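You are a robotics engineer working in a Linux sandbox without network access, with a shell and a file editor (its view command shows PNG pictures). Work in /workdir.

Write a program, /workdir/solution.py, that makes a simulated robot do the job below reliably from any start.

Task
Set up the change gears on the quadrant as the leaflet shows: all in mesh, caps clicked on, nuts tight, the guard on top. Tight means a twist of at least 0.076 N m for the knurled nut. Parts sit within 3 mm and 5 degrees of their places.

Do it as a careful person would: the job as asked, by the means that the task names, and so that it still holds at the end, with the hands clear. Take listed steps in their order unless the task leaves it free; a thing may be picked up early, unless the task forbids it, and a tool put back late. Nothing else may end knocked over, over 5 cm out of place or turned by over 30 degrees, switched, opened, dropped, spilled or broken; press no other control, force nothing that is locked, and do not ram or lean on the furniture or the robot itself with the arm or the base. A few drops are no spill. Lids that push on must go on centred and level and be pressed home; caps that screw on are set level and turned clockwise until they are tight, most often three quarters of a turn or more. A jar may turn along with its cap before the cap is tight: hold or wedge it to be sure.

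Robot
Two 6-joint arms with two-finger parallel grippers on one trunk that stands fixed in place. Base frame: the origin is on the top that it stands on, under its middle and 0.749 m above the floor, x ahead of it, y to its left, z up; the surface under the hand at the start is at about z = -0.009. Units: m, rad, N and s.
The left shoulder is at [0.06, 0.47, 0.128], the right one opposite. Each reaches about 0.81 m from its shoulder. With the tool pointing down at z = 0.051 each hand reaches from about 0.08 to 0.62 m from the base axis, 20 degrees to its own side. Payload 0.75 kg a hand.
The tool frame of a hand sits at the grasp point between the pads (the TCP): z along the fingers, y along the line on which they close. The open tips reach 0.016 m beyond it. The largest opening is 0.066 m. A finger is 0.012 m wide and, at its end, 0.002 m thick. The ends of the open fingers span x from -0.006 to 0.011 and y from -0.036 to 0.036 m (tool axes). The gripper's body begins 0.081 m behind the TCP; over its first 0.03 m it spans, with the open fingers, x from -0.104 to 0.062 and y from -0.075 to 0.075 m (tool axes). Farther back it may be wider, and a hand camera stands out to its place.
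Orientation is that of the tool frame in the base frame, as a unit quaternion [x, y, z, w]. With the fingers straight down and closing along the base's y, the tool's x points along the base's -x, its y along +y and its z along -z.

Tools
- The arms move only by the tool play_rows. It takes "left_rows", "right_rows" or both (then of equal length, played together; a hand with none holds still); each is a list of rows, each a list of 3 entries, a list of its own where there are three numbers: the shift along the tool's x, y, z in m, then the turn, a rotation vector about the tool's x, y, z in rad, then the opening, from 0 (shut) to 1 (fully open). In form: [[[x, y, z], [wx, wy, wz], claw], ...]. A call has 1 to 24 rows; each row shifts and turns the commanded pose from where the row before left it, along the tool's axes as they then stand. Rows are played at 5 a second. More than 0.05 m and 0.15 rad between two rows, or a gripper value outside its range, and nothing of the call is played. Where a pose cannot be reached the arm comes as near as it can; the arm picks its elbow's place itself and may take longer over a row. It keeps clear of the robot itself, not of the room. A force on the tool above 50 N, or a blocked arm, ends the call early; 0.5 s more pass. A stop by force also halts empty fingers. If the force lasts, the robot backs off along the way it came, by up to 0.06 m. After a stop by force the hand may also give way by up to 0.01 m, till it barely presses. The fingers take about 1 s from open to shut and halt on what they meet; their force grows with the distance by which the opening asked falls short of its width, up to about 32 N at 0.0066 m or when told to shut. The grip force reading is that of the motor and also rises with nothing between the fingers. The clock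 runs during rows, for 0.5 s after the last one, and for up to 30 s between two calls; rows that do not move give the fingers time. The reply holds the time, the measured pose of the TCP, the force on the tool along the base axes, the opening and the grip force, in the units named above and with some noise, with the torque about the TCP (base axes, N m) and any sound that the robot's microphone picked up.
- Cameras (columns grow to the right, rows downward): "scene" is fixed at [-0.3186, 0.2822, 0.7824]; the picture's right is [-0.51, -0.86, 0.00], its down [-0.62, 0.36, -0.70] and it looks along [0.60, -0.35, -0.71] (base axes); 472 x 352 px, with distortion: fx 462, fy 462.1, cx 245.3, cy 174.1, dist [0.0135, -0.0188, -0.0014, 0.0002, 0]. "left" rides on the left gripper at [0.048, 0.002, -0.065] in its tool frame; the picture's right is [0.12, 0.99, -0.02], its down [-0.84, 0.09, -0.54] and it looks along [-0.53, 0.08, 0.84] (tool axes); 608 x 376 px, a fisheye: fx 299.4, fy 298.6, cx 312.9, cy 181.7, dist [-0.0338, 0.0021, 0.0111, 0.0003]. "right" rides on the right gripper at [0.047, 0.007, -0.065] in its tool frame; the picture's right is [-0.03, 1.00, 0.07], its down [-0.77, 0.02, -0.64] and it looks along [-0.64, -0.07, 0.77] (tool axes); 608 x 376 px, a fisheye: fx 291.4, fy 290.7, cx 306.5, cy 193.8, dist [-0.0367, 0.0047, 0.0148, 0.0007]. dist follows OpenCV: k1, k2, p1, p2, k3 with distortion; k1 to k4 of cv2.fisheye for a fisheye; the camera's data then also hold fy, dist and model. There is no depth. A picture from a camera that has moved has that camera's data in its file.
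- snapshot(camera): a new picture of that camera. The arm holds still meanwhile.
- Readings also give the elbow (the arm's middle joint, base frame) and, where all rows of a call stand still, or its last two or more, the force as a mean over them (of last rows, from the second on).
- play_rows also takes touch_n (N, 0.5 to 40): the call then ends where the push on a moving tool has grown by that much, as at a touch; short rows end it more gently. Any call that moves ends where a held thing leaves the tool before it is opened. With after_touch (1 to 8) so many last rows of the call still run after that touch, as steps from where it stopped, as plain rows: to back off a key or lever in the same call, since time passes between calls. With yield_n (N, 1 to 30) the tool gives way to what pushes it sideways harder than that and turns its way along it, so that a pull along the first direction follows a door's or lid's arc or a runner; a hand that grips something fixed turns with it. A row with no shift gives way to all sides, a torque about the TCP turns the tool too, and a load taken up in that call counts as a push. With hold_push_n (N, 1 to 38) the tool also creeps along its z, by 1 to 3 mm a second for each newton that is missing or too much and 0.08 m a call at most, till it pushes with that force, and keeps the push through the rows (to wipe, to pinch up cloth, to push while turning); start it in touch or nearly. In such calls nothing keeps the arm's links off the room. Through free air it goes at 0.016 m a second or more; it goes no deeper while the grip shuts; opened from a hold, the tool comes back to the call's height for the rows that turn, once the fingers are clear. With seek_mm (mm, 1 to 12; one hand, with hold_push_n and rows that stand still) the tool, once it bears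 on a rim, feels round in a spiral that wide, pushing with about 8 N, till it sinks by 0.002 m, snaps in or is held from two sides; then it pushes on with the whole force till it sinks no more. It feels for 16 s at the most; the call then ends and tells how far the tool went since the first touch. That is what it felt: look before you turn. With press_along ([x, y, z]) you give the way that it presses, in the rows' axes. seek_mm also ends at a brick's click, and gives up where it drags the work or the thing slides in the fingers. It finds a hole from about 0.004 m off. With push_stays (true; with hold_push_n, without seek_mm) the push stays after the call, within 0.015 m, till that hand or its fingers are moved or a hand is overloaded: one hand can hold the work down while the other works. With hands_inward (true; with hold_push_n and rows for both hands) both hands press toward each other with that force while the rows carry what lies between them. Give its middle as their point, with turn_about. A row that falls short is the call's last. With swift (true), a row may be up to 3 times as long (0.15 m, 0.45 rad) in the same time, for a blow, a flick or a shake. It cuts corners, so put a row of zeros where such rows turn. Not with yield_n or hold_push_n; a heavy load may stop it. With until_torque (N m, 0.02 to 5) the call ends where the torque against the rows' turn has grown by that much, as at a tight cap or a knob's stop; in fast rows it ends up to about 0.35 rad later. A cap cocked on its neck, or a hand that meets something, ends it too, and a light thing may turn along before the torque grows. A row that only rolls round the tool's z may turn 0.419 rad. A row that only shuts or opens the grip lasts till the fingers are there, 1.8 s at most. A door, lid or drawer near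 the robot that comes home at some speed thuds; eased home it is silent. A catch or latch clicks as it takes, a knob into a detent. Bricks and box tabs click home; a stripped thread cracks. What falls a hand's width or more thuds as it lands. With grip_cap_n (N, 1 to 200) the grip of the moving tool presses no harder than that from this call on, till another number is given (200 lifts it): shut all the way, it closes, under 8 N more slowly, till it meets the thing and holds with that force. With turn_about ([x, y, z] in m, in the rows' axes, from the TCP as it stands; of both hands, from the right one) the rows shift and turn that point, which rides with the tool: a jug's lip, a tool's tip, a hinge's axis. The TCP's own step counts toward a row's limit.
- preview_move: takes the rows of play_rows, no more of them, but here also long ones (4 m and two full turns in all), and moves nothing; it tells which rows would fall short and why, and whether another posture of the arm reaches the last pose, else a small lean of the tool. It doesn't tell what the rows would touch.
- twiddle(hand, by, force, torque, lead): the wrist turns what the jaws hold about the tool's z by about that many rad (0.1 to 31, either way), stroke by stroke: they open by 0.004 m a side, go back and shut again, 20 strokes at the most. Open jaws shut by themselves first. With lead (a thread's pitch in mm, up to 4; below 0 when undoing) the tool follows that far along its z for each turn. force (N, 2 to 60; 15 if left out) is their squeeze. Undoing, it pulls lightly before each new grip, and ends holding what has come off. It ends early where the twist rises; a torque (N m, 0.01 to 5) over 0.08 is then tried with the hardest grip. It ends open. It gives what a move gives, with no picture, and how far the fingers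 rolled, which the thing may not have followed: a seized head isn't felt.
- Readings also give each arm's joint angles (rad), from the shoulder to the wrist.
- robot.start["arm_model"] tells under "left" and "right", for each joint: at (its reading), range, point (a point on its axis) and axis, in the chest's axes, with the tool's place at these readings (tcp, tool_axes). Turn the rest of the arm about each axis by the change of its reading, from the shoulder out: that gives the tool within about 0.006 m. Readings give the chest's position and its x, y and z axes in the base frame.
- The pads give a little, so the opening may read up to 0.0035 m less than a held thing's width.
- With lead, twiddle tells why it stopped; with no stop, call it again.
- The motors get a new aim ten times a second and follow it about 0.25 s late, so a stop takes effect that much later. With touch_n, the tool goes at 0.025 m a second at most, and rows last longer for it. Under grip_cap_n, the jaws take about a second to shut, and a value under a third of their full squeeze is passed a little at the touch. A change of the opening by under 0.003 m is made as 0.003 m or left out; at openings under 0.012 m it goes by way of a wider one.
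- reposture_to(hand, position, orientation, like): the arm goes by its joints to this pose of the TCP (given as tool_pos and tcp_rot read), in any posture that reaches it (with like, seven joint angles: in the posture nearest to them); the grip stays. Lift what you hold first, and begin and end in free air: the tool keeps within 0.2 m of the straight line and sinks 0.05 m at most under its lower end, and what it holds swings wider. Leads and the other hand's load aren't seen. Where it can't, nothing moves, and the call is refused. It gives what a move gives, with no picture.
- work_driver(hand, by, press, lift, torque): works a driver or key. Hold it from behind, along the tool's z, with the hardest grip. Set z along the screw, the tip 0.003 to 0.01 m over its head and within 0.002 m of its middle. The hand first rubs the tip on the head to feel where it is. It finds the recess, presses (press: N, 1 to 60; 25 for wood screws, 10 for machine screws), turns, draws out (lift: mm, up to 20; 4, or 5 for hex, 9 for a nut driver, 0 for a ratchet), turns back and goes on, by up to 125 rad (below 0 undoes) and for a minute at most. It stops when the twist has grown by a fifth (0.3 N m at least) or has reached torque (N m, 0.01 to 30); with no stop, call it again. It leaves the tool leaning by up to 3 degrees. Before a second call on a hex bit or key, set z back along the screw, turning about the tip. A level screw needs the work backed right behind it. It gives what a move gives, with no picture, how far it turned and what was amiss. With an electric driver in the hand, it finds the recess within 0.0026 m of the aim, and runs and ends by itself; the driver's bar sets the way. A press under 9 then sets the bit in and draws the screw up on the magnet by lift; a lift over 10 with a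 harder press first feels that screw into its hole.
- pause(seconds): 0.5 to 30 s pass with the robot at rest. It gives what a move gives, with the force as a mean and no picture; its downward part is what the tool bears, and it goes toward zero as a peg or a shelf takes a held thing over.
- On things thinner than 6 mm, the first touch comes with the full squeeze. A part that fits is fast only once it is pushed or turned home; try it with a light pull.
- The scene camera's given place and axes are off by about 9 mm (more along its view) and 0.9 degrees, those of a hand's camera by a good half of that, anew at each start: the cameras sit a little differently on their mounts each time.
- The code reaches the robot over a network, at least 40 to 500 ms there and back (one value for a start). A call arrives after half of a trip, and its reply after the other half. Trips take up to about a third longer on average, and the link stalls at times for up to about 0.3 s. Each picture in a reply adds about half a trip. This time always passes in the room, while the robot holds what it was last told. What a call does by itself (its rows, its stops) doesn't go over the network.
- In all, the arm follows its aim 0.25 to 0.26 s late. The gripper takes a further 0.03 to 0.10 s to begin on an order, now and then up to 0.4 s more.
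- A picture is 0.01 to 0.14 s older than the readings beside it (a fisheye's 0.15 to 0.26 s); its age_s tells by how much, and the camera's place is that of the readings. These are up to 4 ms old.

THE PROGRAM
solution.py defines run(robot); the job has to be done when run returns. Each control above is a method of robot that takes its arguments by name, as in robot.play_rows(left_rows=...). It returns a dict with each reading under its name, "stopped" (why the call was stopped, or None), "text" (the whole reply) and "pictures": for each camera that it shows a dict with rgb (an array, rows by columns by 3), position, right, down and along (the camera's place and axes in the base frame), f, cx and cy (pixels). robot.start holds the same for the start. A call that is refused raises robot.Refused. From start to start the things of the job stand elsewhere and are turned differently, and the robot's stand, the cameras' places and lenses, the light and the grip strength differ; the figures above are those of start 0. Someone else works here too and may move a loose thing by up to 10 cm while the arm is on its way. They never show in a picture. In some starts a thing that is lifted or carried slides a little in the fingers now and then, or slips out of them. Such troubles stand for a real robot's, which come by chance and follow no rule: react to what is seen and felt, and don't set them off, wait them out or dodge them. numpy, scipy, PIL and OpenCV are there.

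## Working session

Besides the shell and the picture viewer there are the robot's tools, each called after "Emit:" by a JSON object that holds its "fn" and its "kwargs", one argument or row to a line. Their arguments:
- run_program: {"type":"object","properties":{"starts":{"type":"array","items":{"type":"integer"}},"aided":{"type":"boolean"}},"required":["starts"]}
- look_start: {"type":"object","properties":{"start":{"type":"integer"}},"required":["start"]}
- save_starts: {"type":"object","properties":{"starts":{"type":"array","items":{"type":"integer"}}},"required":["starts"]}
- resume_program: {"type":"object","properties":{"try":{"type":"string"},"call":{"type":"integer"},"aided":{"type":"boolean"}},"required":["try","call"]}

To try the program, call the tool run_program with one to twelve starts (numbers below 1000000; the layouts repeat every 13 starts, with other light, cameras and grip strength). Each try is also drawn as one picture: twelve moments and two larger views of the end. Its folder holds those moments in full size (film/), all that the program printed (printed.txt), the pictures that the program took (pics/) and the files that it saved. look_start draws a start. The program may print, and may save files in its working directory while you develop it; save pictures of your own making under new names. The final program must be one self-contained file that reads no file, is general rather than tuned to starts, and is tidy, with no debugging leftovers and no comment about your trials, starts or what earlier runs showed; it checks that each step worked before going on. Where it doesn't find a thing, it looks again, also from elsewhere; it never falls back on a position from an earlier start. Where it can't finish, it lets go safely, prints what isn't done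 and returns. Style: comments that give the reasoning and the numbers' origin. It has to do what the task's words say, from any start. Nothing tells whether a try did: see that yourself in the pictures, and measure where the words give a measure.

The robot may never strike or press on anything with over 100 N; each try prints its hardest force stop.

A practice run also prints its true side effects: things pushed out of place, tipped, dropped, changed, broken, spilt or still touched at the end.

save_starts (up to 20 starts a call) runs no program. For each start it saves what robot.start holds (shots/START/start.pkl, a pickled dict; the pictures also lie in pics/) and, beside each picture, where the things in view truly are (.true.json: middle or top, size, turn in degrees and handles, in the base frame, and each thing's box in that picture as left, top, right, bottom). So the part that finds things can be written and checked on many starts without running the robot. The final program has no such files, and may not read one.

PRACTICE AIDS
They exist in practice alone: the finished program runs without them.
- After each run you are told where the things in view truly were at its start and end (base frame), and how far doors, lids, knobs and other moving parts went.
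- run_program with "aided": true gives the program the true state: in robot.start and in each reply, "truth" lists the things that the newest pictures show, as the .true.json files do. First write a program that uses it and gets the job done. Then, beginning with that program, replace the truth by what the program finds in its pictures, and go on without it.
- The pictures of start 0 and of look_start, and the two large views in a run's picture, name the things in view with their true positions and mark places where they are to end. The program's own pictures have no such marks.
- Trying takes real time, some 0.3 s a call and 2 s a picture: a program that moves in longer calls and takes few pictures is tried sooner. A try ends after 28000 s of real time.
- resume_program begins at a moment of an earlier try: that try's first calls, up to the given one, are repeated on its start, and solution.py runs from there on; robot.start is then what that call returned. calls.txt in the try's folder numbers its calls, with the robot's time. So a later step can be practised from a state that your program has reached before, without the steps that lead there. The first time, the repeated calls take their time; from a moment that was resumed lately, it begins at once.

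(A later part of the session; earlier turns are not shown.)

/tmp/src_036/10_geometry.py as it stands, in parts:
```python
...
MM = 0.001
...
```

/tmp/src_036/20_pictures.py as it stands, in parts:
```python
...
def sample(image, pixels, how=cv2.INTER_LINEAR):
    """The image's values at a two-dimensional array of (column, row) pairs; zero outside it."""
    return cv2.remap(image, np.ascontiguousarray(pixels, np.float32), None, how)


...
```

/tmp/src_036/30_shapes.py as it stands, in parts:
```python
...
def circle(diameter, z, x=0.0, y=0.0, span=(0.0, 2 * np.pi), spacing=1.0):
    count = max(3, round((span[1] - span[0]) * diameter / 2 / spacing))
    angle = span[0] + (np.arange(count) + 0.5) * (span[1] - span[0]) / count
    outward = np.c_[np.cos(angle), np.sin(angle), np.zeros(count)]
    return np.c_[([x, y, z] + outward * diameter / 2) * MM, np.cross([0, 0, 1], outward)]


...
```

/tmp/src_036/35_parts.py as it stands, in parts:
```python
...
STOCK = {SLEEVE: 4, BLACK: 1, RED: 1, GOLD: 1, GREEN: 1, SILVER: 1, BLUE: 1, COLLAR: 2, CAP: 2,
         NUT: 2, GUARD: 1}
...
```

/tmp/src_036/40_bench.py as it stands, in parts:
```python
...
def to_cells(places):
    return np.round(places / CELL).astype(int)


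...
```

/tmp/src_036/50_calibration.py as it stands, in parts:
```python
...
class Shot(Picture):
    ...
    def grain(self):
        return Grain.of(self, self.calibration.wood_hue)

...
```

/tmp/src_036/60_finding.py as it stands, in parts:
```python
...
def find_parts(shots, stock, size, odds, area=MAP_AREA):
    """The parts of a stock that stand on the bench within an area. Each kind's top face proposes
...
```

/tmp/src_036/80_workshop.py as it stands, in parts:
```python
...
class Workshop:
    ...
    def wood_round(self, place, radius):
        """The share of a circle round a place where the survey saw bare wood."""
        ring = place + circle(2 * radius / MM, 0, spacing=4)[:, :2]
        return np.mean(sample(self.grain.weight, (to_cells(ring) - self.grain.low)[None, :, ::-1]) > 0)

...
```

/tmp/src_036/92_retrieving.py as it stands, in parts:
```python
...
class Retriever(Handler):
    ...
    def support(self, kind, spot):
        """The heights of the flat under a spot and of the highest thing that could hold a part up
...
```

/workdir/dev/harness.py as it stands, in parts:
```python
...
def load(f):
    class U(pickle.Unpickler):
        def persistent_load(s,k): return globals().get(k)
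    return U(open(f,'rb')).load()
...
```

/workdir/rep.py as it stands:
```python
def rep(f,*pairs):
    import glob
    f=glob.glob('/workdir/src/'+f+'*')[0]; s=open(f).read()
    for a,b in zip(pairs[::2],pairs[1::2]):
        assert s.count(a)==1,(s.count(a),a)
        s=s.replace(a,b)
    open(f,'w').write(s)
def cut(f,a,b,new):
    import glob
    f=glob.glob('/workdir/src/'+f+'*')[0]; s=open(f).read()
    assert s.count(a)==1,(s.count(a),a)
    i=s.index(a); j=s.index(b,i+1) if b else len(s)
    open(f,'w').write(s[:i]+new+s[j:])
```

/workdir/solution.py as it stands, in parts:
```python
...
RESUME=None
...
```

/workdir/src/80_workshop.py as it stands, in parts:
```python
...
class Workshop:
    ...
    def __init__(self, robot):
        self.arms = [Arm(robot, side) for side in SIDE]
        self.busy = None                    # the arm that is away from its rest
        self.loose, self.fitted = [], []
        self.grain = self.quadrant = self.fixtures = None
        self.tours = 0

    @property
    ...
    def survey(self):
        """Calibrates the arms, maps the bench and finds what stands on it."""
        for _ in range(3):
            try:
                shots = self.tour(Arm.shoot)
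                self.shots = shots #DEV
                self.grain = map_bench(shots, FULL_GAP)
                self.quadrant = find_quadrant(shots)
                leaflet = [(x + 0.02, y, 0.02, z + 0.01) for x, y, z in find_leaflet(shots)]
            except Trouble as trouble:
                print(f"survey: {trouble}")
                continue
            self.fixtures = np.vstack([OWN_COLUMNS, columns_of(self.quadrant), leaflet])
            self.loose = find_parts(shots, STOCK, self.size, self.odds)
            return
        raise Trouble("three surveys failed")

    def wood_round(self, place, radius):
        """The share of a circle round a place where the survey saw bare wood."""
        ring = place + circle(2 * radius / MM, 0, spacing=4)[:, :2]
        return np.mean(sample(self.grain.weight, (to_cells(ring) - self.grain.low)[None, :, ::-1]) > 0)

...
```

```bash
cd /workdir && cat src/95_job.py
```

```text
# ------------------------------------------------------------------------------------------------
# The job
# ------------------------------------------------------------------------------------------------

# The leaflet's steps: a part, its stud (counted from the spindle's), the height of its underside
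# over the plate in mm, and the wheel that it meshes with.
Step = collections.namedtuple("Step", "kind stud level mate", defaults=[None])
LOWER, UPPER = FLANGE_HEIGHT, FLANGE_HEIGHT + WHEEL_HEIGHT
STEPS = [*(Step(SLEEVE, stud, 0) for stud in range(4)),
         Step(BLACK, 0, LOWER), Step(RED, 1, LOWER, BLACK),
         Step(GOLD, 2, LOWER), Step(GREEN, 3, LOWER, GOLD),
         Step(SILVER, 1, UPPER), Step(BLUE, 2, UPPER, SILVER),
         Step(COLLAR, 0, UPPER), Step(COLLAR, 3, UPPER),
         Step(CAP, 1, SLEEVE_HEIGHT), Step(CAP, 2, SLEEVE_HEIGHT),
         Step(NUT, 0, SLEEVE_HEIGHT), Step(NUT, 3, SLEEVE_HEIGHT),
         Step(GUARD, None, POST_TOP - PLATE_TOP)]

SEATED = 2.5 * MM       # heights are seen to about a millimetre; a part that hangs is 8 mm high
HOVER = 3 * MM
# Over its seat stand a cap that hasn't clicked, and a nut on the thread's start (six turns of 1 mm).
PROUD = {CAP: 3 * MM, NUT: 6.5 * MM}
STROKE = 5.2            # rad of the wrist's roll
TIGHT = 0.13            # N m: the 0.076 asked for, with room for the reading's noise


def describe(step):
    return step.kind.name + (" on the posts" if step.stud is None else f" on stud {step.stud + 1}")


def mesh_turn(kind, pose, mate):
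    """The least turn of a wheel at this pose that brings its teeth into the gaps of its mate."""
    toward = bearing(mate.pose[:2, 3] - pose[:2, 3])
    return wrap(kind.teeth * (toward - yaw_of(pose))
                + mate.shape.teeth * (toward + np.pi - yaw_of(mate.pose)) - np.pi) / kind.teeth


class Fitter(Retriever):
    """Builds the gear train."""

    def seat(self, step):
        stud = (0, 0) if step.stud is None else STUDS[step.stud]
        return self.quadrant.pose @ shift(*np.r_[stud, PLATE_TOP + step.level] * MM * self.size)

    def key_and_mesh(self, step):
        """Looks at the sleeve's key and the mate's teeth. Gives the seat turned to suit each."""
        wheels = {part.shape: part for part in self.fitted}
        # The black key can't be told from the black wheel, but that wheel shows where it is.
        guide = wheels[BLACK] if step.stud == 0 and BLACK in wheels else self.fitted[step.stud]
        self.find_key(guide, doubt=0.4)
        keyed = shift(*self.seat(step)[:3, 3]) @ turn(z=yaw_of(guide.pose))
        if not step.mate:
            return keyed, keyed
        self.refit(wheels[step.mate], self.look(self.busy))
        return keyed, keyed @ turn(z=mesh_turn(step.kind, keyed, wheels[step.mate]))

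    def bring_over(self, arm, seat, entry):
        """Holds the part just over the height at which it meets what it goes onto."""
        self.travel(arm, raised(seat, entry + 16 * MM) @ inv(arm.grip))
        arm.settle(raised(seat, entry + 9 * MM) @ inv(arm.grip), tries=1)
        self.check_grip(arm)
        arm.settle(raised(seat, entry + HOVER) @ inv(arm.grip))

    def work_down(self, arm, stages, last_rim, swing):
        """Lowers the part through stages, each a turn of its seat and a height over that. From a
        push of some 10 N on it would pivot in the fingers, and no longer slide on a rim; so it
        goes in small steps, and is stirred as soon as it bears on something. Once it is well past
        the last rim, only friction is left, and a firmer push sets it straight."""
        def above():
            say(' down',height*1000,step_between(seat,arm.pose@arm.grip)*1000,arm.push-unloaded) #DEV
            return (arm.pose @ arm.grip)[2, 3] - seat[2, 3]

        unloaded, height, stirs = arm.push, np.inf, [1.0, 1.0, 0.7, 0.7, 0.4, 0.4]
        for seat, end in stages:
            while height > end - 3 * MM or above() > end + SEATED:
                step, push, trail = (2.4, 12, 8) if above() < last_rim - 4 * MM else (1.4, TOUCH, 4)
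                height = min(height, above()) - step * MM
                arm.lower(raised(seat, height) @ inv(arm.grip))
                if arm.push - unloaded < push and above() < height + trail * MM:
                    continue
                if above() < end + SEATED:
                    break
                if not stirs:
                    raise Trouble(f"the {arm.load.shape.name} won't go down")
                height, strength = above() - 0.5 * MM, stirs.pop()
                say('STIR',strength) #DEV
                arm.stir(raised(seat, height) @ inv(arm.grip), seat, (1.5 + 4 * strength) * MM,
                         swing * strength)

    def put_on(self, step):
        """Fetches a part and slides it home. Gives the pose in which it is left."""
        def over_seat(level):
            return (level - step.level) * MM * self.size

        kind, proud = step.kind, PROUD.get(step.kind, 0)
        if kind.teeth or kind is COLLAR:
            keyed, meshed = self.key_and_mesh(step)
            arm = self.fetch(kind, keyed, 1).arm
            entry, last_rim, swing = over_seat(SLEEVE_HEIGHT), over_seat(KEY_TOP), 16 * DEG
            # A lower wheel meets the key first and turns its sleeve into mesh; an upper one meets
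            # its mate's teeth first and turns the mate till the key fits.
            stages = [(keyed, 0)]
            if step.mate and step.level == LOWER:
                stages, last_rim = [(keyed, over_seat(KEY_TOP - 1)), (meshed, 0)], over_seat(UPPER)
            elif step.mate:
                stages.insert(0, (meshed, over_seat(KEY_TOP + 3)))
        else:
            _, arm, _, seat = self.fetch(kind, self.seat(step), 2 * (kind is GUARD))
            if kind is NUT:
                seat = self.wound_back(arm, seat, seat @ inv(arm.grip)) @ arm.grip
            top = PIN_TOP if kind is GUARD else STUD_TOPS[step.stud]
            entry = last_rim = over_seat(top - PLATE_TOP)
            swing, stages = 2 * DEG, [(seat, proud)]
        seat = stages[-1][0]
        for tries_left in (1, 0):
            self.bring_over(arm, stages[0][0], entry)
            try:
                self.work_down(arm, stages, last_rim, swing)
                self.check_grip(arm, pushed=True)
                if norm(arm.load.pose[:3, 3] - raised(seat, proud)[:3, 3]) < 3.5 * MM:
                    break
                raise Trouble(f"the {kind.name} is seen off its seat")
            except Trouble:
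                say('RETRY',sys.exception()) #DEV
                self.jams += tries_left
                if not tries_left or not still_holds(arm):
                    raise
                arm.move(raised(seat, entry + 10 * MM) @ inv(arm.grip), SLOW)
                self.check_grip(arm, pushed=True)
        left = seat @ turn(z=yaw_of(arm.load.pose) - yaw_of(seat))
        if kind is NUT:
            self.turn_nut(arm, seat, raised(seat, proud) @ inv(arm.grip), STROKE, 23)
        self.let_go(arm)
        return left

    def see_on_stud(self, arm, part):
        """Looks at a part that is held to be at its seat. Gives how far above that it is."""
        kind, seat, shot = part.shape, part.pose, self.look(arm)
        steps = shifts(16 * MM, UP) + 14 * MM * UP
        spread = freedom(0.7 * MM, 3 * MM, 0.02 * (kind is GUARD), yaw_freedom(kind))
        fits = []
        for share, some in ((1.0, shifts(2 * MM, UP)), (0.9, steps)):
            part.pose = seat
            seek(part, [shot], some, tooth_turns(kind), self.others())
            fits.append((share * fit(part, [shot], spread, others=self.others()), part.pose))
        clarity, seen = max(fits, key=lambda pair: pair[0])
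        part.pose = seen; record(shot,'stud',part); say('stud',fits[0][0],clarity,step_between(seat,seen)*1000) #DEV
        part.pose = seat @ turn(z=yaw_of(seen) - yaw_of(seat))
        return clarity, seen[2, 3] - seat[2, 3]

    def is_seated(self, part, least):
        """Whether a part shows at its seat with at least this clarity. One that hangs above its
        seat counts as a loose one again."""
        clarity, height = self.see_on_stud(self.busy, part)
        self.last_seen[part.shape] = part.pose[:2, 3]
        self.loose = [other for other in self.loose if not overlap(part, other)]
        hangs = height > PROUD.get(part.shape, 0) + 3.5 * MM
        if clarity > least and hangs:
            self.loose.append(Thing(part.shape, raised(part.pose, height), part.size))
        return clarity > least and not hangs

    def mount(self, step):
        """Gets a part onto its stud and sees that it is there."""
        part = Thing(step.kind, self.seat(step), self.size)
        # The last try may have left one there, or one that slipped out has fallen into place.
        if norm(self.last_seen.get(step.kind, np.inf) - part.pose[:2, 3]) < 0.02:
            self.hover(part)
            if self.is_seated(part, 0.33):
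                return part
        self.retrieve(step.kind)
        part.pose = self.put_on(step)
        if not self.is_seated(part, 0.25):
            raise Trouble("it isn't seen in its place")
        return part

    def has_clicked(self):
        return any(sound in arm.heard for arm in self.arms for sound in ("snap", "click"))

    def click_home(self, cap):
        """Presses on the cap with the shut fingertips: a grip would slide at the force it needs."""
        for _ in range(3):
            if self.has_clicked():
                return
            arm = self.hover(cap)
            arm.set_fingers(0.0)
            self.look(arm)
            touch = arm.pose
            touch[:3, 3] += cap.point([0, 0, CAP.height]) - apply(touch, [PAD_X, 0, TIP_Z])
            arm.settle(raised(touch, PROUD[CAP] + 4 * MM), 1 * MM, 2 * MM)
            with contextlib.suppress(Trouble):
                # The arm gives about 1.6 N for each millimetre; a cap takes up to 32 N.
                for depth in np.arange(2, 30, 3) * MM:
                    arm.lower(raised(touch, -depth))
                    say('press',depth*1000,step_between(touch,arm.pose)[:3]*1000,arm.reply[arm.side + "_wrist_force"]) #DEV
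                    if self.has_clicked() or arm.push > 42:
                        break
            arm.move(raised(touch, 8 * MM), SLOW)
            arm.opening = FULL_GAP
            arm.fly(raised(touch, VIEW_HEIGHT), GENTLE)
            self.see_on_stud(arm, cap) #DEV
        if not self.has_clicked():
            raise Trouble("no click was heard")

    def turn_nut(self, arm, seat, hand, angle, rows):
        """Turns the gripped nut clockwise under a light push. True if it ran up tight."""
        poses = [swung(raised(hand, -2.5 * MM), seat, -a) for a in np.linspace(0, angle, rows)]
        try:
            arm.follow(poses + poses[-1:], swift=True, until_torque=TIGHT)
        except Trouble:
            if "torque" not in str(arm.reply["stopped"]):
                raise
            return True
        finally: say('stroke',arm.q[5],apply(inv(arm.pose),seat[:3,3])*1000,arm.gap*1000) #DEV
        return False

    def wound_back(self, arm, seat, hand):
        """The pose swung about the seat so that the wrist has a whole stroke before it."""
        return swung(hand, seat, SIDE[arm.side] * arm.joints(hand)[5] + STROKE / 2)

    def tighten(self, nut):
        """Runs a nut down stroke by stroke. Where it stops, a short slow turn proves the twist,
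        with the nut in the middle of the pads: pads that slip long walk off it and loosen it."""
        arm, seat, stopped = self.busy, nut.pose, False
        arm.opening = opening_for(nut)
        hand = self.wound_back(arm, seat, seat @ hands_round(nut, 0.0)[0])
        for _ in range(18):
            arm.roll_to(arm.joints(hand)[5])
            clarity, height = self.see_on_stud(arm, nut)
            if clarity < SEEN:
                raise Trouble("the nut is no longer on its stud")
            proving = stopped and height < SEATED
            grip = raised(hand, height) @ shift(x=-3 * MM * proving)
            arm.settle(grip, 1 * MM, 2 * MM)
            arm.set_fingers(0.0)
            stopped = self.turn_nut(arm, seat, grip, *((0.3, 10) if proving else (STROKE, 23)))
            arm.set_fingers(opening_for(nut))
            if proving and stopped:
                arm.fly(raised(arm.pose, VIEW_HEIGHT), GENTLE)
                return
        raise Trouble("the nut doesn't come tight")

    def carry_out(self, step):
        """Does a step, with new tries where it fails."""
        self.jams = 0
        for arm in self.arms:
            arm.heard = ""
        for self.failures in range(10):
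            try:
                part = self.mount(step)
                if step.kind is CAP:
                    self.click_home(part)
                if step.kind is NUT:
                    self.tighten(part)
                self.fitted.append(part)
                del self.last_seen[step.kind]
                return
            except Trouble as trouble:
                print(f"{describe(step)}: {trouble}")
                say('TROUBLE',trouble); checkpoint(self,'trouble') #DEV
                self.recover()
        raise Trouble("ten tries of a step failed")


def run(robot):
    fitter = Fitter(robot)
    try:
        fitter.survey()
        for step in STEPS:
            fitter.carry_out(step)
        print("The gears are set up, with the caps clicked on, the nuts tight and the guard on top.")
    except Trouble as trouble:
        left = ", ".join(describe(step) for step in STEPS[len(fitter.fitted):])
        print(f"Giving up, as {trouble}. Not done: {left}.")
    try:
        fitter.park()
    except Trouble as trouble:
        print(f"The hand is not back at its rest: {trouble}")
```

```bash
cd /workdir && cat > /tmp/e.py <<'E'
from rep import *
rep('80','''        self.grain = self.quadrant = self.fixtures = None
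''','''        self.grain = self.quadrant = self.fixtures = None
        self.wood = None                    # the map's cells that are bare once the parts are gone
''','''            self.loose = find_parts(shots, STOCK, self.size, self.odds)
            return
''','''            self.wood = np.uint8(self.grain.weight > 0)
            self.loose = find_parts(shots, STOCK, self.size, self.odds)
            for column in itertools.chain(*map(columns_of, self.loose)):
                middle = to_cells(column[:2]) - self.grain.low
                cv2.circle(self.wood, middle[::-1], to_cells(column[2] + 6 * MM), 1, -1)
            return
''','''        """The share of a circle round a place where the survey saw bare wood."""
''','''        """The share of a circle round a place that is wood."""
''','''np.mean(sample(self.grain.weight, (to_cells(ring) - self.grain.low)[None, :, ::-1]) > 0)''',
'''np.mean(sample(self.wood, (to_cells(ring) - self.grain.low)[None, :, ::-1]))''')
E
PYTHONPATH=. python /tmp/e.py; cat dev/harness.py; cat dev/one.py; cat dev/fs.py; cat mk; cat fin
```

```text
# ======================= development harness (not part of the final program) =======================
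import pickle, time, os, sys, glob, traceback
np.set_printoptions(suppress=True,linewidth=200,precision=2)
class Proxy:
    def __init__(s,robot,n0=0): s.r=robot; s.n=n0; s.start=robot.start; s.Refused=robot.Refused; s.log=[]; s.t=robot.start['time_s']; s.truth=robot.start.get('truth')
    def __getattr__(s,name):
        f=getattr(s.r,name)
        def call(**kw):
            s.n+=1
            r=f(**kw); s.t=r.get('time_s',s.t); s.truth=r.get('truth')
            extra=[l for l in r['text'].split('\n') if not l.startswith(('left_','right_','chest','time','left joints','right joints','stops so far','every row','picture'))]
            if extra and name!='snapshot': say(' !',name,' / '.join(extra)[:90 if name=='preview_move' else 400])
            s.log.append((s.n,name,kw,{k:v for k,v in r.items() if k not in('pictures','text')}))
            return r
        return call
def say(*a):
    with open('trace.txt','a') as f: print(PX.n,*[round(x,2) if isinstance(x,(float,np.floating)) else x for x in a],file=f)
def _names(): return {id(v):k for k,v in globals().items() if isinstance(v,Shape) or (isinstance(v,type) and v.__module__==Shape.__module__)}
def dump(obj,f,light=False):
    N=_names()
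    class P(pickle.Pickler):
        def persistent_id(s,o): return 'PX' if o is PX else N.get(id(o))
        def reducer_override(s,o):
            if isinstance(o,Picture): return object.__new__,(type(o),),{k:v for k,v in o.__dict__.items() if k not in (('edges','rgb','clear') if light else ('edges',))}
            return NotImplemented
    with open(f,'wb') as h: P(h).dump(obj)
def load(f):
    class U(pickle.Unpickler):
        def persistent_load(s,k): return globals().get(k)
    return U(open(f,'rb')).load()
def checkpoint(w,tag=''): dump(w,'ck%d.pkl'%PX.n); say('CHECKPOINT',tag,'t=%.0f'%PX.t)
REC=[]
def record(shot,tag,*things):
    shot=copy.copy(shot); [shot.__dict__.pop(k,0) for k in ('edges','rgb','clear')]
    REC.append((PX.n,shot.n,tag,shot,[Thing(t.shape,t.pose.copy(),t.size) for t in things]))
_shoot=Arm.shoot
def _sh(self):
    x=_shoot(self); x.n=PX.n; x.truth=PX.truth; return x
Arm.shoot=_sh
def run(robot):
    global PX,RESUME
    if isinstance(RESUME,list):
        RESUME=min(RESUME,key=lambda r:abs([e[3]['time_s'] for e in pickle.load(open(glob.glob('/workdir/runs/%s*/log.pkl'%r[0])[0],'rb')) if e[0]<=r[1] and 'time_s' in e[3]][-1]-robot.start['time_s']))
    PX=Proxy(robot,RESUME[1] if RESUME else 0); t=time.time()
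    try:
        w=load(glob.glob('/workdir/runs/%s*/ck%d.pkl'%RESUME)[0]) if RESUME else None
        main(PX,w)
    except Exception:
        say(traceback.format_exc()[-700:]); print(traceback.format_exc()[-200:])
        if globals().get("W"): checkpoint(W,"crash")
    finally:
        pickle.dump(PX.log,open('log.pkl','wb')); dump(REC,'rec.pkl',True); print('calls',PX.n,'real %.0f cpu %.0f mem %d'%(time.time()-t,time.process_time(),__import__('resource').getrusage(0).ru_maxrss/1000))
LIMIT=1
def main(robot,w):
    global W
    if not w: W=w=Fitter(robot); w.survey(); dump(w,'survey.pkl'); w.shots=None; checkpoint(w); say([(p.shape.name[:4],round(float(p.clarity),2)) for p in w.loose],w.size)
    else:
        for k,v in dict(last_seen=w.__dict__.get('lost_at',{}),tours=1,jams=0,failures=0).items(): w.__dict__.setdefault(k,v)
        if open(glob.glob('/workdir/runs/%s*/trace.txt'%RESUME[0])[0]).read().count('%d CHECKPOINT trouble'%RESUME[1]): W=w; w.recover()
    W=w
    for step in STEPS[len(w.fitted):][:globals().get('LIMIT',99)]:
        say('STEP',describe(step)); w.carry_out(step); checkpoint(w)
    w.park(); print('DONE')
_run=Arm.run; SLIP={'n':None}
def _run2(self,aims,**o):
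    if self.load and SLIP['n'] is not None and len(aims)>5 and not o and any(f.name in('travel','take') for f in traceback.extract_stack()):
        SLIP['n']-=len(aims)
        if SLIP['n']<0:
            k=max(4,len(aims)+SLIP['n']); SLIP['n']=None; _run(self,aims[:k-2]); self.opening=min(FULL_GAP,self.gap+.008); _run(self,aims[k-2:k+2]); self.opening=0.; _run(self,[self.aim]*3)
            raise Trouble('let go for practice at %s'%(self.pose[:3,3]*1000).round())
    _run(self,aims,**o)
Arm.run=_run2
_co=Fitter.carry_out
def _co2(w,step):
    rng=np.random.default_rng(int(abs(w.quadrant.pose[1,3])*1e6)); which=list(rng.permutation(17)[:NSLIP]); rows=rng.integers(4,28,17); k=len(w.fitted)
    SLIP['n']=int(rows[k]) if k in which and step.kind not in w.last_seen else None
    _co(w,step)
Fitter.carry_out=_co2
NSLIP=5
def main(robot,w):
    global W
    if not w: W=w=Fitter(robot); w.survey(); dump(w,'survey.pkl'); w.shots=None; checkpoint(w); say([(p.shape.name[:4],round(float(p.clarity),2)) for p in w.loose],w.size)
    else:
        for k,v in dict(last_seen=w.__dict__.get('lost_at',{}),tours=1,jams=0,failures=0).items(): w.__dict__.setdefault(k,v)
        if open(glob.glob('/workdir/runs/%s*/trace.txt'%RESUME[0])[0]).read().count('%d CHECKPOINT trouble'%RESUME[1]): W=w; w.recover()
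    W=w
    for step in STEPS[len(w.fitted):][:globals().get('LIMIT',99)]:
        say('STEP',describe(step)); w.carry_out(step); checkpoint(w)
    w.park(); print('DONE')
#!/bin/bash
# usage: mk experiment.py [run call]...
cd /workdir; f=$1; shift; r=""; while [ -n "$1" ]; do r="$r('$1',$2),"; shift; shift; done
(cat src/[0-9]*.py dev/harness.py; if [ -n "$r" ]; then echo "RESUME=[$r]"; else echo RESUME=None; fi; cat $f) > solution.py; python -m py_compile solution.py
#!/bin/bash
cd /workdir; cat src/[0-9]*.py | grep -v '#DEV' > solution.py; python -m py_compile solution.py; wc solution.py; grep -n 'say(\|record(\|checkpoint' solution.py
```

```bash
cd /workdir && python - <<'E'
for f in ('dev/one.py','dev/fs.py','dev/full.py'):
    s=open(f).read()
    if 'w.wood' not in s:
        s=s.replace("        if open(glob.glob('/workdir/runs/%s*/trace.txt'","""        if not hasattr(w,'wood'):
            w.wood=np.uint8(w.grain.weight>0); ck=min(glob.glob('/workdir/runs/%s*/ck*.pkl'%RESUME[0]),key=lambda f:int(f.split('ck')[-1][:-4]))
            for column in itertools.chain(*map(columns_of, load(ck).loose)): cv2.circle(w.wood, (to_cells(column[:2]) - w.grain.low)[::-1], to_cells(column[2] + 6 * MM), 1, -1)
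        if open(glob.glob('/workdir/runs/%s*/trace.txt'""")
        open(f,'w').write(s)
E
cat > /tmp/a.py <<'E'
exec(open('d.py').read())
kind,spot,shots,w=load('runs/036_start29/insp1417.pkl')
w.wood=np.uint8(w.grain.weight>0)
for column in itertools.chain(*map(columns_of, load('runs/036_start29/ck138.pkl').loose)): cv2.circle(w.wood, (to_cells(column[:2]) - w.grain.low)[::-1], to_cells(column[2] + 6 * MM), 1, -1)
print(w.support(kind,spot), w.wood_round(spot[:2],.002), w.wood_round(spot[:2],.045))
E
python /tmp/a.py; ./mk dev/one.py 036_start29 1356; grep -n '^ *135[4-8] ' runs/036_start29/calls.txt | cut -c1-120
```

```text
(np.float64(0.0), np.float64(0.0)) 1.0 0.704225352112676
1354:1354 2271.3 s play_rows
1355:1355 2272.9 s play_rows
1356:1356 2274.9 s play_rows
1357:1357 2277.3 s play_rows
1358:1358 2279.4 s play_rows
```

```bash
cd /workdir && grep '^1356 CHECK' runs/036_start29/trace.txt
```

```text
1356 CHECKPOINT trouble t=2275
```

Emit:
{"fn": "resume_program", "kwargs": {
  "try": "036_start29",
  "call": 1356
}}

```text
start 29: the program ran to its end; ended at 2620 s after 194 calls; force stops 0; side effects: none; picture: runs/037_start29/film.png
truly, at the start (base frame, m): black change wheel middle [0.279, 0.183, -0.004], turned 96.0 degrees; red change wheel middle [0.144, 0.047, -0.004], turned -68.0 degrees; gold change wheel middle [0.185, 0.238, -0.004], turned 101.0 degrees; green change wheel middle [0.325, 0.328, -0.004], turned 128.0 degrees; silver change wheel middle [0.321, -0.148, -0.004], turned -150.0 degrees; blue change wheel middle [0.243, -0.161, -0.004], turned 12.0 degrees; keyed sleeve middle [0.078, -0.178, 0.003], turned 116.0 degrees; keyed sleeve middle [0.32, -0.382, 0.003], turned -14.0 degrees; keyed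 sleeve middle [0.411, -0.145, 0.003], turned 88.0 degrees; keyed sleeve middle [0.227, -0.331, 0.003], turned -126.0 degrees; spacing collar middle [0.491, -0.227, -0.004], turned -111.0 degrees; spacing collar middle [0.506, 0.213, -0.004], turned -42.0 degrees; gear guard middle [0.377, 0.047, 0.005], turned -78.0 degrees; knurled nut middle [0.19, -0.087, 0.002], turned -177.0 degrees; retaining cap middle [0.135, -0.009, -0.003], turned 24.0 degrees; knurled nut middle [0.153, -0.154, 0.002], turned 55.0 degrees
truly, at the end (base frame, m): black change wheel middle [0.252, 0.078, 0.014], turned -116.0 degrees; red change wheel middle [0.271, 0.042, 0.014], turned 35.0 degrees; green change wheel middle [0.276, -0.035, 0.014], turned -128.0 degrees; silver change wheel middle [0.271, 0.042, 0.024], turned 35.0 degrees; blue change wheel middle [0.256, 0.002, 0.024], turned -117.0 degrees; keyed sleeve middle [0.276, -0.036, 0.017], turned -127.0 degrees; keyed sleeve middle [0.252, 0.078, 0.017], turned -116.0 degrees; keyed sleeve middle [0.256, 0.002, 0.017], turned -115.0 degrees; spacing collar middle [0.276, -0.035, 0.024], turned -128.0 degrees; spacing collar middle [0.252, 0.078, 0.024], turned -115.0 degrees; gear guard middle [0.377, 0.047, 0.005], turned -78.0 degrees; knurled nut middle [0.19, -0.087, 0.002], turned -177.0 degrees; retaining cap middle [0.271, 0.041, 0.035], turned 47.0 degrees; knurled nut middle [0.153, -0.154, 0.002], turned 55.0 degrees; retaining cap middle [0.256, 0.002, 0.035], turned -84.0 degrees; calculator middle [0.576, 0.48, 0.001], turned -33.0 degrees
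DONE
calls 1550 real 264 cpu 21 mem 189
```

```bash
cd /workdir && cp -r src /tmp/src_037 && cat src/10_geometry.py src/20_pictures.py src/30_shapes.py
```

```text
import collections
import contextlib
import copy
import functools
import itertools

import cv2
import numpy as np
from scipy.linalg import block_diag
from scipy.ndimage import gaussian_filter1d
from scipy.spatial import ConvexHull
from scipy.spatial.transform import Rotation

MM = 0.001
DEG = np.pi / 180
UP = np.array([[0.0, 0.0, 1.0]])


class Trouble(Exception):
    """A step did not work; the message tells what was seen or felt."""


# ------------------------------------------------------------------------------------------------
# Poses (4 x 4 matrices) and the arms' nominal kinematics
# ------------------------------------------------------------------------------------------------

inv = np.linalg.inv
norm = np.linalg.norm


def shift(x=0.0, y=0.0, z=0.0):
    pose = np.eye(4)
    pose[:3, 3] = x, y, z
    return pose


def turn(x=0.0, y=0.0, z=0.0):
    """The pose that turns by this rotation vector."""
    pose = np.eye(4)
    pose[:3, :3] = cv2.Rodrigues(np.array([x, y, z], float))[0]
    return pose


def rotvec(pose):
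    return Rotation.from_matrix(pose[:3, :3]).as_rotvec()


def nudged(pose, step):
    """The pose shifted by step[:3] and turned about its own origin by step[3:] (outer axes)."""
    out = turn(*step[3:]) @ pose
    out[:3, 3] = pose[:3, 3] + step[:3]
    return out


def step_between(old, new):
    """The step for which nudged(old, step) is new."""
    return np.r_[new[:3, 3] - old[:3, 3], rotvec(new[:3, :3] @ old[:3, :3].T)]


def apply(pose, points):
    return np.asarray(points, float) @ pose[:3, :3].T + pose[:3, 3]


def motion_of(levers):
    """How points at these levers from a pose's origin move with each entry of a step (n, 3, 6)."""
    turning = np.cross(np.eye(3)[None], levers[:, None]).transpose(0, 2, 1)
    return np.concatenate([np.broadcast_to(np.eye(3), turning.shape), turning], 2)


def raised(pose, height):
    return shift(z=height) @ pose


def levelled(pose):
    """The pose set upright at z = 0."""
    return shift(*pose[:2, 3]) @ turn(z=yaw_of(pose))


def swung(pose, axis, angle):
    """A pose turned about the z axis of another."""
    return axis @ turn(z=angle) @ inv(axis) @ pose


def wrap(angle, period=2 * np.pi):
    return (angle + period / 2) % period - period / 2


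def bearing(vector):
    return np.arctan2(vector[1], vector[0])


def yaw_of(pose):
    return bearing(pose[:, 0])


def tilt_of(pose):
    return np.arccos(np.clip(pose[2, 2], -1, 1))


# A hand with this turn points down, with its camera behind it (toward -x) and looking along +x.
DOWN = turn(y=np.pi)

# Link lengths from the joints' points in robot.start["arm_model"]. The upper arm is cranked: the
# line from shoulder to elbow leads the shoulder's reading by CRANK.
UPPER_ARM, CRANK, FOREARM, WRIST_TO_TCP = 0.30585, 0.19595, 0.3, 0.19974
SIDE = {"left": -1, "right": 1}


def shoulder(side):
    return np.array([0.06, -0.47 * SIDE[side], 0.128])


def elbow_pose(side, q):
    return (shift(*shoulder(side)) @ turn(z=SIDE[side] * q[0]) @ turn(y=q[1] + CRANK)
            @ shift(z=UPPER_ARM) @ turn(y=q[2] - CRANK))


def forward(side, q):
    """The TCP's pose at these angles of waist, shoulder, elbow, forearm roll, wrist and roll."""
    sense = SIDE[side]
    return (elbow_pose(side, q) @ shift(z=FOREARM) @ turn(z=sense * q[3]) @ turn(y=q[4])
            @ turn(z=sense * q[5]) @ shift(z=WRIST_TO_TCP))


def inverse(side, pose):
    """The elbow-up joint angles for a pose of the TCP; out of reach, those of a stretched arm."""
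    sense = SIDE[side]
    wrist = pose[:3, 3] - pose[:3, 2] * WRIST_TO_TCP - shoulder(side)
    cosine = (wrist @ wrist - UPPER_ARM ** 2 - FOREARM ** 2) / (2 * UPPER_ARM * FOREARM)
    bend = np.arccos(np.clip(cosine, -1, 1))
    lean = (np.arctan2(norm(wrist[:2]), wrist[2])
            - np.arctan2(FOREARM * np.sin(bend), UPPER_ARM + FOREARM * np.cos(bend)))
    rest = (turn(z=bearing(wrist)) @ turn(y=lean + bend)).T @ pose
    return np.array([sense * bearing(wrist), lean - CRANK, bend + CRANK,
                     sense * bearing(rest[:, 2]), tilt_of(rest),
                     sense * np.arctan2(rest[2, 1], -rest[2, 0])])


def jacobian(function, x):
    """The steps of a pose-valued function for a unit change in each entry of x (6, n)."""
    here = function(x)
    return np.array([step_between(here, function(x + d)) for d in np.eye(len(x)) * 1e-5]).T / 1e-5


def read_joints(side, reply):
    """Joint angles from a reply. They are rounded to 1 mrad (0.5 mm at the hand), so they are
    sharpened with the places of TCP and elbow, which are read to 0.1 mm."""
    q = np.delete(np.array(reply[side + "_joint angles"], float), 2)
    read = shift(*reply[side + "_tool_pos"])
    read[:3, :3] = Rotation.from_quat(reply[side + "_tcp_rot"]).as_matrix()
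    rows = np.vstack([jacobian(lambda x: forward(side, x), q),
                      jacobian(lambda x: elbow_pose(side, x), q)[:3], np.eye(6)])
    gaps = np.r_[step_between(forward(side, q), read),
                 reply[side + "_elbow"] - elbow_pose(side, q)[:3, 3], np.zeros(6)]
    noise = np.repeat([1e-4, 7e-4, 1e-4, 4e-4, 4e-4], 3)
    return q + np.linalg.lstsq(rows / noise[:, None], gaps / noise, rcond=None)[0]




# ------------------------------------------------------------------------------------------------
# Pictures
# ------------------------------------------------------------------------------------------------

LENS_RIM = 299  # px from the optical centre; the fisheyes' pictures are black from 305 px on


def blur(image, sigma):
    return cv2.GaussianBlur(np.asarray(image, np.float32), (0, 0), sigma)


def sample(image, pixels, how=cv2.INTER_LINEAR):
    """The image's values at a two-dimensional array of (column, row) pairs; zero outside it."""
    return cv2.remap(image, np.ascontiguousarray(pixels, np.float32), None, how)


def doubled(vectors):
    """Unit vectors of twice the angle: the same for an edge whichever of its sides is lighter."""
    angle = 2 * bearing(vectors.T)
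    return np.c_[np.cos(angle), np.sin(angle)]


def edge_field(rgb, sigma, faint):
    """The doubled normal of the edge at each pixel, shortened to half at a faint contrast."""
    image = blur(rgb, sigma)
    dx, dy = (cv2.Sobel(image, -1, *order, scale=1 / 8) for order in ((1, 0), (0, 1)))
    cos, sin = (cv2.transform(a, np.ones((1, 3)) / 3) for a in (dx * dx - dy * dy, 2 * dx * dy))
    length = cv2.magnitude(cos, sin) + faint ** 2
    return cv2.merge([cos / length, sin / length])


def smooth_rows(table):
    return cv2.GaussianBlur(table, (9, 1), 2)


class Picture:
    """A picture of a hand camera. pose is the camera's, with x right, y down and z ahead."""

    def __init__(self, data):
        self.rgb = np.asarray(data["rgb"], np.uint8)
        self.focal = np.array([data["f"], data["fy"]])
        self.centre = np.array([data["cx"], data["cy"]])
        self.warp = np.r_[data["dist"][::-1], 1.0]
        left, _, right = np.linalg.svd(np.transpose([data["right"], data["down"], data["along"]]))
        self.pose = shift(*data["position"])
        self.pose[:3, :3] = left @ right
        self.clear = None  # 1 where a pixel shows the room, not the hand or the lens's rim

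    @property
    def eye(self):
        return self.pose[:3, 3]

    def edges(self):
        return edge_field(self.rgb, 0.8, 5)

    def project(self, points):
        seen = (points - self.eye) @ self.pose[:3, :3]
        aside = np.hypot(seen[..., 0], seen[..., 1]) + 1e-12
        angle = np.arctan2(aside, seen[..., 2])
        gain = angle * np.polyval(self.warp, np.minimum(angle, 1.4) ** 2) / aside
        return seen[..., :2] * gain[..., None] * self.focal + self.centre

    def flow(self, points):
        """How the pixels of points move as these move along x, y and z (n, 2, 3)."""
        moved = self.project(points[:, None] + np.eye(3) * 1e-6)
        return (moved - self.project(points)[:, None]).transpose(0, 2, 1) / 1e-6

    def rays(self, pixels):
        flat = (pixels - self.centre) / self.focal
        radius = norm(flat, axis=-1, keepdims=True) + 1e-12
        table = np.linspace(0, 1.5, 600)
        angle = np.interp(radius, table * np.polyval(self.warp, table ** 2), table)
        local = np.concatenate([flat * np.sin(angle) / radius, np.cos(angle)], -1)
        return local @ self.pose[:3, :3].T

    def on_bench(self, pixels):
        rays = self.rays(pixels)
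        return self.eye - rays * self.eye[2] / rays[..., 2:]

    def in_lens(self, pixels, margin=0):
        size = self.rgb.shape[1::-1]
        return ((norm(pixels - self.centre, axis=-1) < LENS_RIM - margin)
                & (pixels >= margin).all(-1) & (pixels < np.subtract(size, margin + 1)).all(-1))

    def mask_without(self, things):
        """1 for the pixels whose view none of these things blocks (traced at every fourth)."""
        rows, columns = self.rgb.shape[:2]
        pixels = np.dstack(np.meshgrid(np.arange(1.5, columns, 4), np.arange(1.5, rows, 4)))
        far = self.eye + self.rays(pixels).reshape(-1, 3)
        free = self.in_lens(pixels)
        for thing in things:
            free &= ~thing.hides(self.eye, far).reshape(free.shape)
        free = cv2.erode(np.uint8(free), np.ones((3, 3)))
        return cv2.resize(free, (columns, rows), interpolation=cv2.INTER_NEAREST)

    def find_edges(self, points, normals, reach):
        """Looks up to reach pixels to both sides of each point's edge. Gives the pixels of the
        likeliest true edges and their contrast in grey levels a pixel (0 where there is none)."""
        if not len(points):
            return np.zeros((0, 2)), np.zeros(0)
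        offsets = np.arange(-reach - 1, reach + 1.1, 0.25)
        pixels = self.project(points)
        across = pixels[:, None] + normals[:, None] * offsets[:, None]
        along = (normals[:, ::-1] * [-1, 1])[:, None]
        rgb = np.float32(self.rgb)
        colours = sum(sample(rgb, across + along * a, cv2.INTER_CUBIC) for a in (-1, 0, 1)) / 3
        slope = norm(smooth_rows(np.diff(colours, axis=1)), axis=2) * 4 / np.sqrt(3)
        before, here, after = slope[:, :-2], slope[:, 1:-1], slope[:, 2:]
        offsets = offsets[1:-2] + 0.125 + 0.125 * (after - before) / (
            abs(2 * here - before - after) + 1e-6)
        contrast = here * (here > before) * (here >= after) * (abs(offsets) < reach)
        best = (np.arange(len(points)),
                (contrast / (contrast + 25) * np.exp(-(offsets / reach) ** 2)).argmax(1))
        found = np.where(contrast[best] > 0, offsets[best], 0)
        return pixels + normals * found[:, None], contrast[best]


# ------------------------------------------------------------------------------------------------
# Shapes: solids that hide what lies behind them, and the edges by which a camera knows them
# ------------------------------------------------------------------------------------------------

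GRAZE = 0.15 * MM  # a line of sight may cut this deep into a solid, so that none hides its own edges


def path(corners, closed=True, spacing=1.0, trim=0.0):
    """Samples along straight edges between corners (in mm), as rows of point and direction."""
    corners = np.array(corners, float)
    ends = np.roll(corners, -1, 0) if closed else corners[1:]
    rows = []
    for start, end in zip(corners, ends):
        length = norm(end - start)
        count = max(1, round((length - 2 * trim) / spacing))
        along = trim + (np.arange(count) + 0.5) * (length - 2 * trim) / count
        way = (end - start) / length
        rows += [np.r_[(start + way * a) * MM, way] for a in along]
    return np.array(rows)


def circle(diameter, z, x=0.0, y=0.0, span=(0.0, 2 * np.pi), spacing=1.0):
    count = max(3, round((span[1] - span[0]) * diameter / 2 / spacing))
    angle = span[0] + (np.arange(count) + 0.5) * (span[1] - span[0]) / count
    outward = np.c_[np.cos(angle), np.sin(angle), np.zeros(count)]
    return np.c_[([x, y, z] + outward * diameter / 2) * MM, np.cross([0, 0, 1], outward)]


class Block:
    """A convex solid, given by its corners in mm."""

    def __init__(self, corners):
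        self.faces = np.unique(ConvexHull(np.array(corners) * MM).equations.round(9), axis=0)

    def hides(self, eye, points):
        outside = self.faces[:, :3] @ eye + self.faces[:, 3] + GRAZE
        rate = (points - eye) @ self.faces[:, :3].T + 1e-15
        crossing = -outside / rate
        return np.where(rate < 0, crossing, 0).max(1) < np.where(rate > 0, crossing, 1).min(1)

    def flanks(self, eye):
        return np.zeros((0, 6))


class Ring:
    """An upright tube, or with no bore a cylinder; diameters and heights in mm."""

    def __init__(self, bore, diameter, low, high, x=0.0, y=0.0, outlined=True):
        self.inner, self.outer = bore / 2 * MM, diameter / 2 * MM
        self.levels, self.middle = np.array([low, high]) * MM, np.array([x, y]) * MM
        self.outlined = outlined

    def hides(self, eye, points):
        start, way = eye[:2] - self.middle, points - eye + 1e-12
        ends = np.sort((self.levels + [GRAZE, -GRAZE] - eye[2]) / way[:, 2:], 1).clip(0, 1)
        closest = np.clip(-way[:, :2] @ start / (way[:, :2] ** 2).sum(1), *ends.T)
        radii = norm(start + np.c_[ends, closest][..., None] * way[:, None, :2], axis=2)
        return ((ends[:, 0] < ends[:, 1]) & (radii.min(1) < self.outer - GRAZE)
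                & (radii.max(1) > self.inner + GRAZE))

    def flanks(self, eye):
        """The two upright lines along which the wall turns away from the eye."""
        toward = eye[:2] - self.middle
        heights = np.arange(self.levels[0] + MM, self.levels[1] - 0.5 * MM, MM)
        if not self.outlined or norm(toward) < 2 * self.outer:
            return np.zeros((0, 6))
        angles = bearing(toward) + np.array([1, -1]) * np.arccos(self.outer / norm(toward))
        feet = self.middle + self.outer * np.c_[np.cos(angles), np.sin(angles)]
        return np.array([[*foot, z, 0, 0, 1] for foot in feet for z in heights]).reshape(-1, 6)


class Shape:
    teeth = 0

    def __init__(self, solids, edges):
        self.solids, self.edges = solids, np.vstack(edges)


class Thing:
    """A shape at a pose; size is the factor by which it is larger than the shape's figures."""

    def __init__(self, shape, pose, size=1.0):
        self.shape, self.pose, self.size = shape, pose, size

    def point(self, local):
        return apply(self.pose, np.asarray(local) * self.size)

    def local(self, points):
        return (points - self.pose[:3, 3]) @ self.pose[:3, :3] / self.size

    def hides(self, eye, points):
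        eye, points = self.local(eye), self.local(points)
        return np.any([solid.hides(eye, points) for solid in self.shape.solids], 0)

    def outline(self, picture, others=()):
        """The points of its edges that the picture shows, and the edges' normals in the picture."""
        eye = self.local(picture.eye)
        edges = np.vstack([self.shape.edges] + [solid.flanks(eye) for solid in self.shape.solids])
        points = self.point(edges[:, :3])
        pixels = picture.project(points)
        along = picture.project(self.point(edges[:, :3] + 1e-5 * edges[:, 3:])) - pixels
        seen = picture.in_lens(pixels, 3)
        for thing in {self, *others}:
            seen[seen] = ~thing.hides(picture.eye, points[seen])
        normals = along[:, ::-1] * [-1, 1] / (norm(along, axis=1, keepdims=True) + 1e-12)
        return points[seen], normals[seen]


class Edges:
    """The edges of a thing, each paired with the likeliest edge of a picture within reach px."""

    def __init__(self, picture, thing, others, reach):
        self.picture, self.thing = picture, thing
        points, self.normals = thing.outline(picture, others)
        self.local = thing.local(points)
        self.pixels, contrast = picture.find_edges(points, self.normals, reach)
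        # Grain and noise reach about 4 grey levels a pixel.
        self.weight = contrast ** 2 / (contrast ** 2 + 6 ** 2)

    def points(self):
        return self.thing.point(self.local)

    def misses(self):
        return ((self.picture.project(self.points()) - self.pixels) * self.normals).sum(1)

    def sums(self, motion, tolerance):
        """The normal equations for unknowns that move the points so against the camera."""
        rows = self.normals[:, None] @ self.picture.flow(self.points()) @ motion
        return robust_sums(self.misses()[:, None], rows, tolerance, self.weight)

    def agreement(self):
        """For each point, up to 1, how well the picture bears its edge out. Edges that run across
        it count against it, so that busy print is like nothing; but from afar, teeth are a blur."""
        close = self.weight * np.exp(-self.misses() ** 2)
        afar = norm(self.picture.eye - self.thing.pose[:3, 3]) > 0.18
        if not len(close) or self.thing.shape.teeth and afar:
            return close
        seen = sample(self.picture.edges, self.pixels[None])[0]
        return close * (seen * doubled(self.normals)).sum(1) / (norm(seen, axis=1) + 1e-6)


def robust_sums(misses, rows, tolerance, weight=1.0):
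    """The normal equations' matrix and vector for misses (n, k) that change by rows (n, k, m).
    Misses beyond the tolerance count less and less (Geman-McClure)."""
    weight = weight / (tolerance + (misses ** 2).sum(1) / tolerance)
    rows = (rows * weight[:, None, None]).reshape(-1, rows.shape[2])
    return rows.T @ rows, rows.T @ (misses * weight[:, None]).ravel()


# The fingers in the tool frame, fitted to their silhouettes in the hand cameras: x, the distance
# outward from the pad, and z, in mm.
PAD_X, TIP_Z = 4 * MM, 16 * MM
FINGER_OUTLINE = [(16.8, 18.5, -22), (9.4, 1.5, 16), (9.4, 0, 16), (-0.6, 0, 16), (-22.8, 6.1, -45)]
FINGER_BLADE = FINGER_OUTLINE + [(20, 4, -36), (20, 25, -36), (-22.8, 28, -45)]
FINGER_ROOT = [(x, out, z) for x, z in [(20, -36), (28, -43), (30, -52), (24, -62), (-30, -62),
                                        (-20, -38)] for out in (5, 28)]


def fingers(gap):
    """The shape of the hand at this opening."""
    solids = [Block([(x, y, z) for x in (-45, 22) for y in (-80, 80) for z in (-62, -80)])]
    edges = []
    for sense in (1, -1):
        blade, root, line = ((np.array(corners) + [0, gap / 2 / MM, 0]) * [1, sense, 1]
                             for corners in (FINGER_BLADE, FINGER_ROOT, FINGER_OUTLINE))
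        solids += [Block(blade), Block(root)]
        edges += [path(line[i:i + 2][::sense], False, 2.5, 1.5) for i in (0, 2, 3)]
    return Shape(solids, edges)
```

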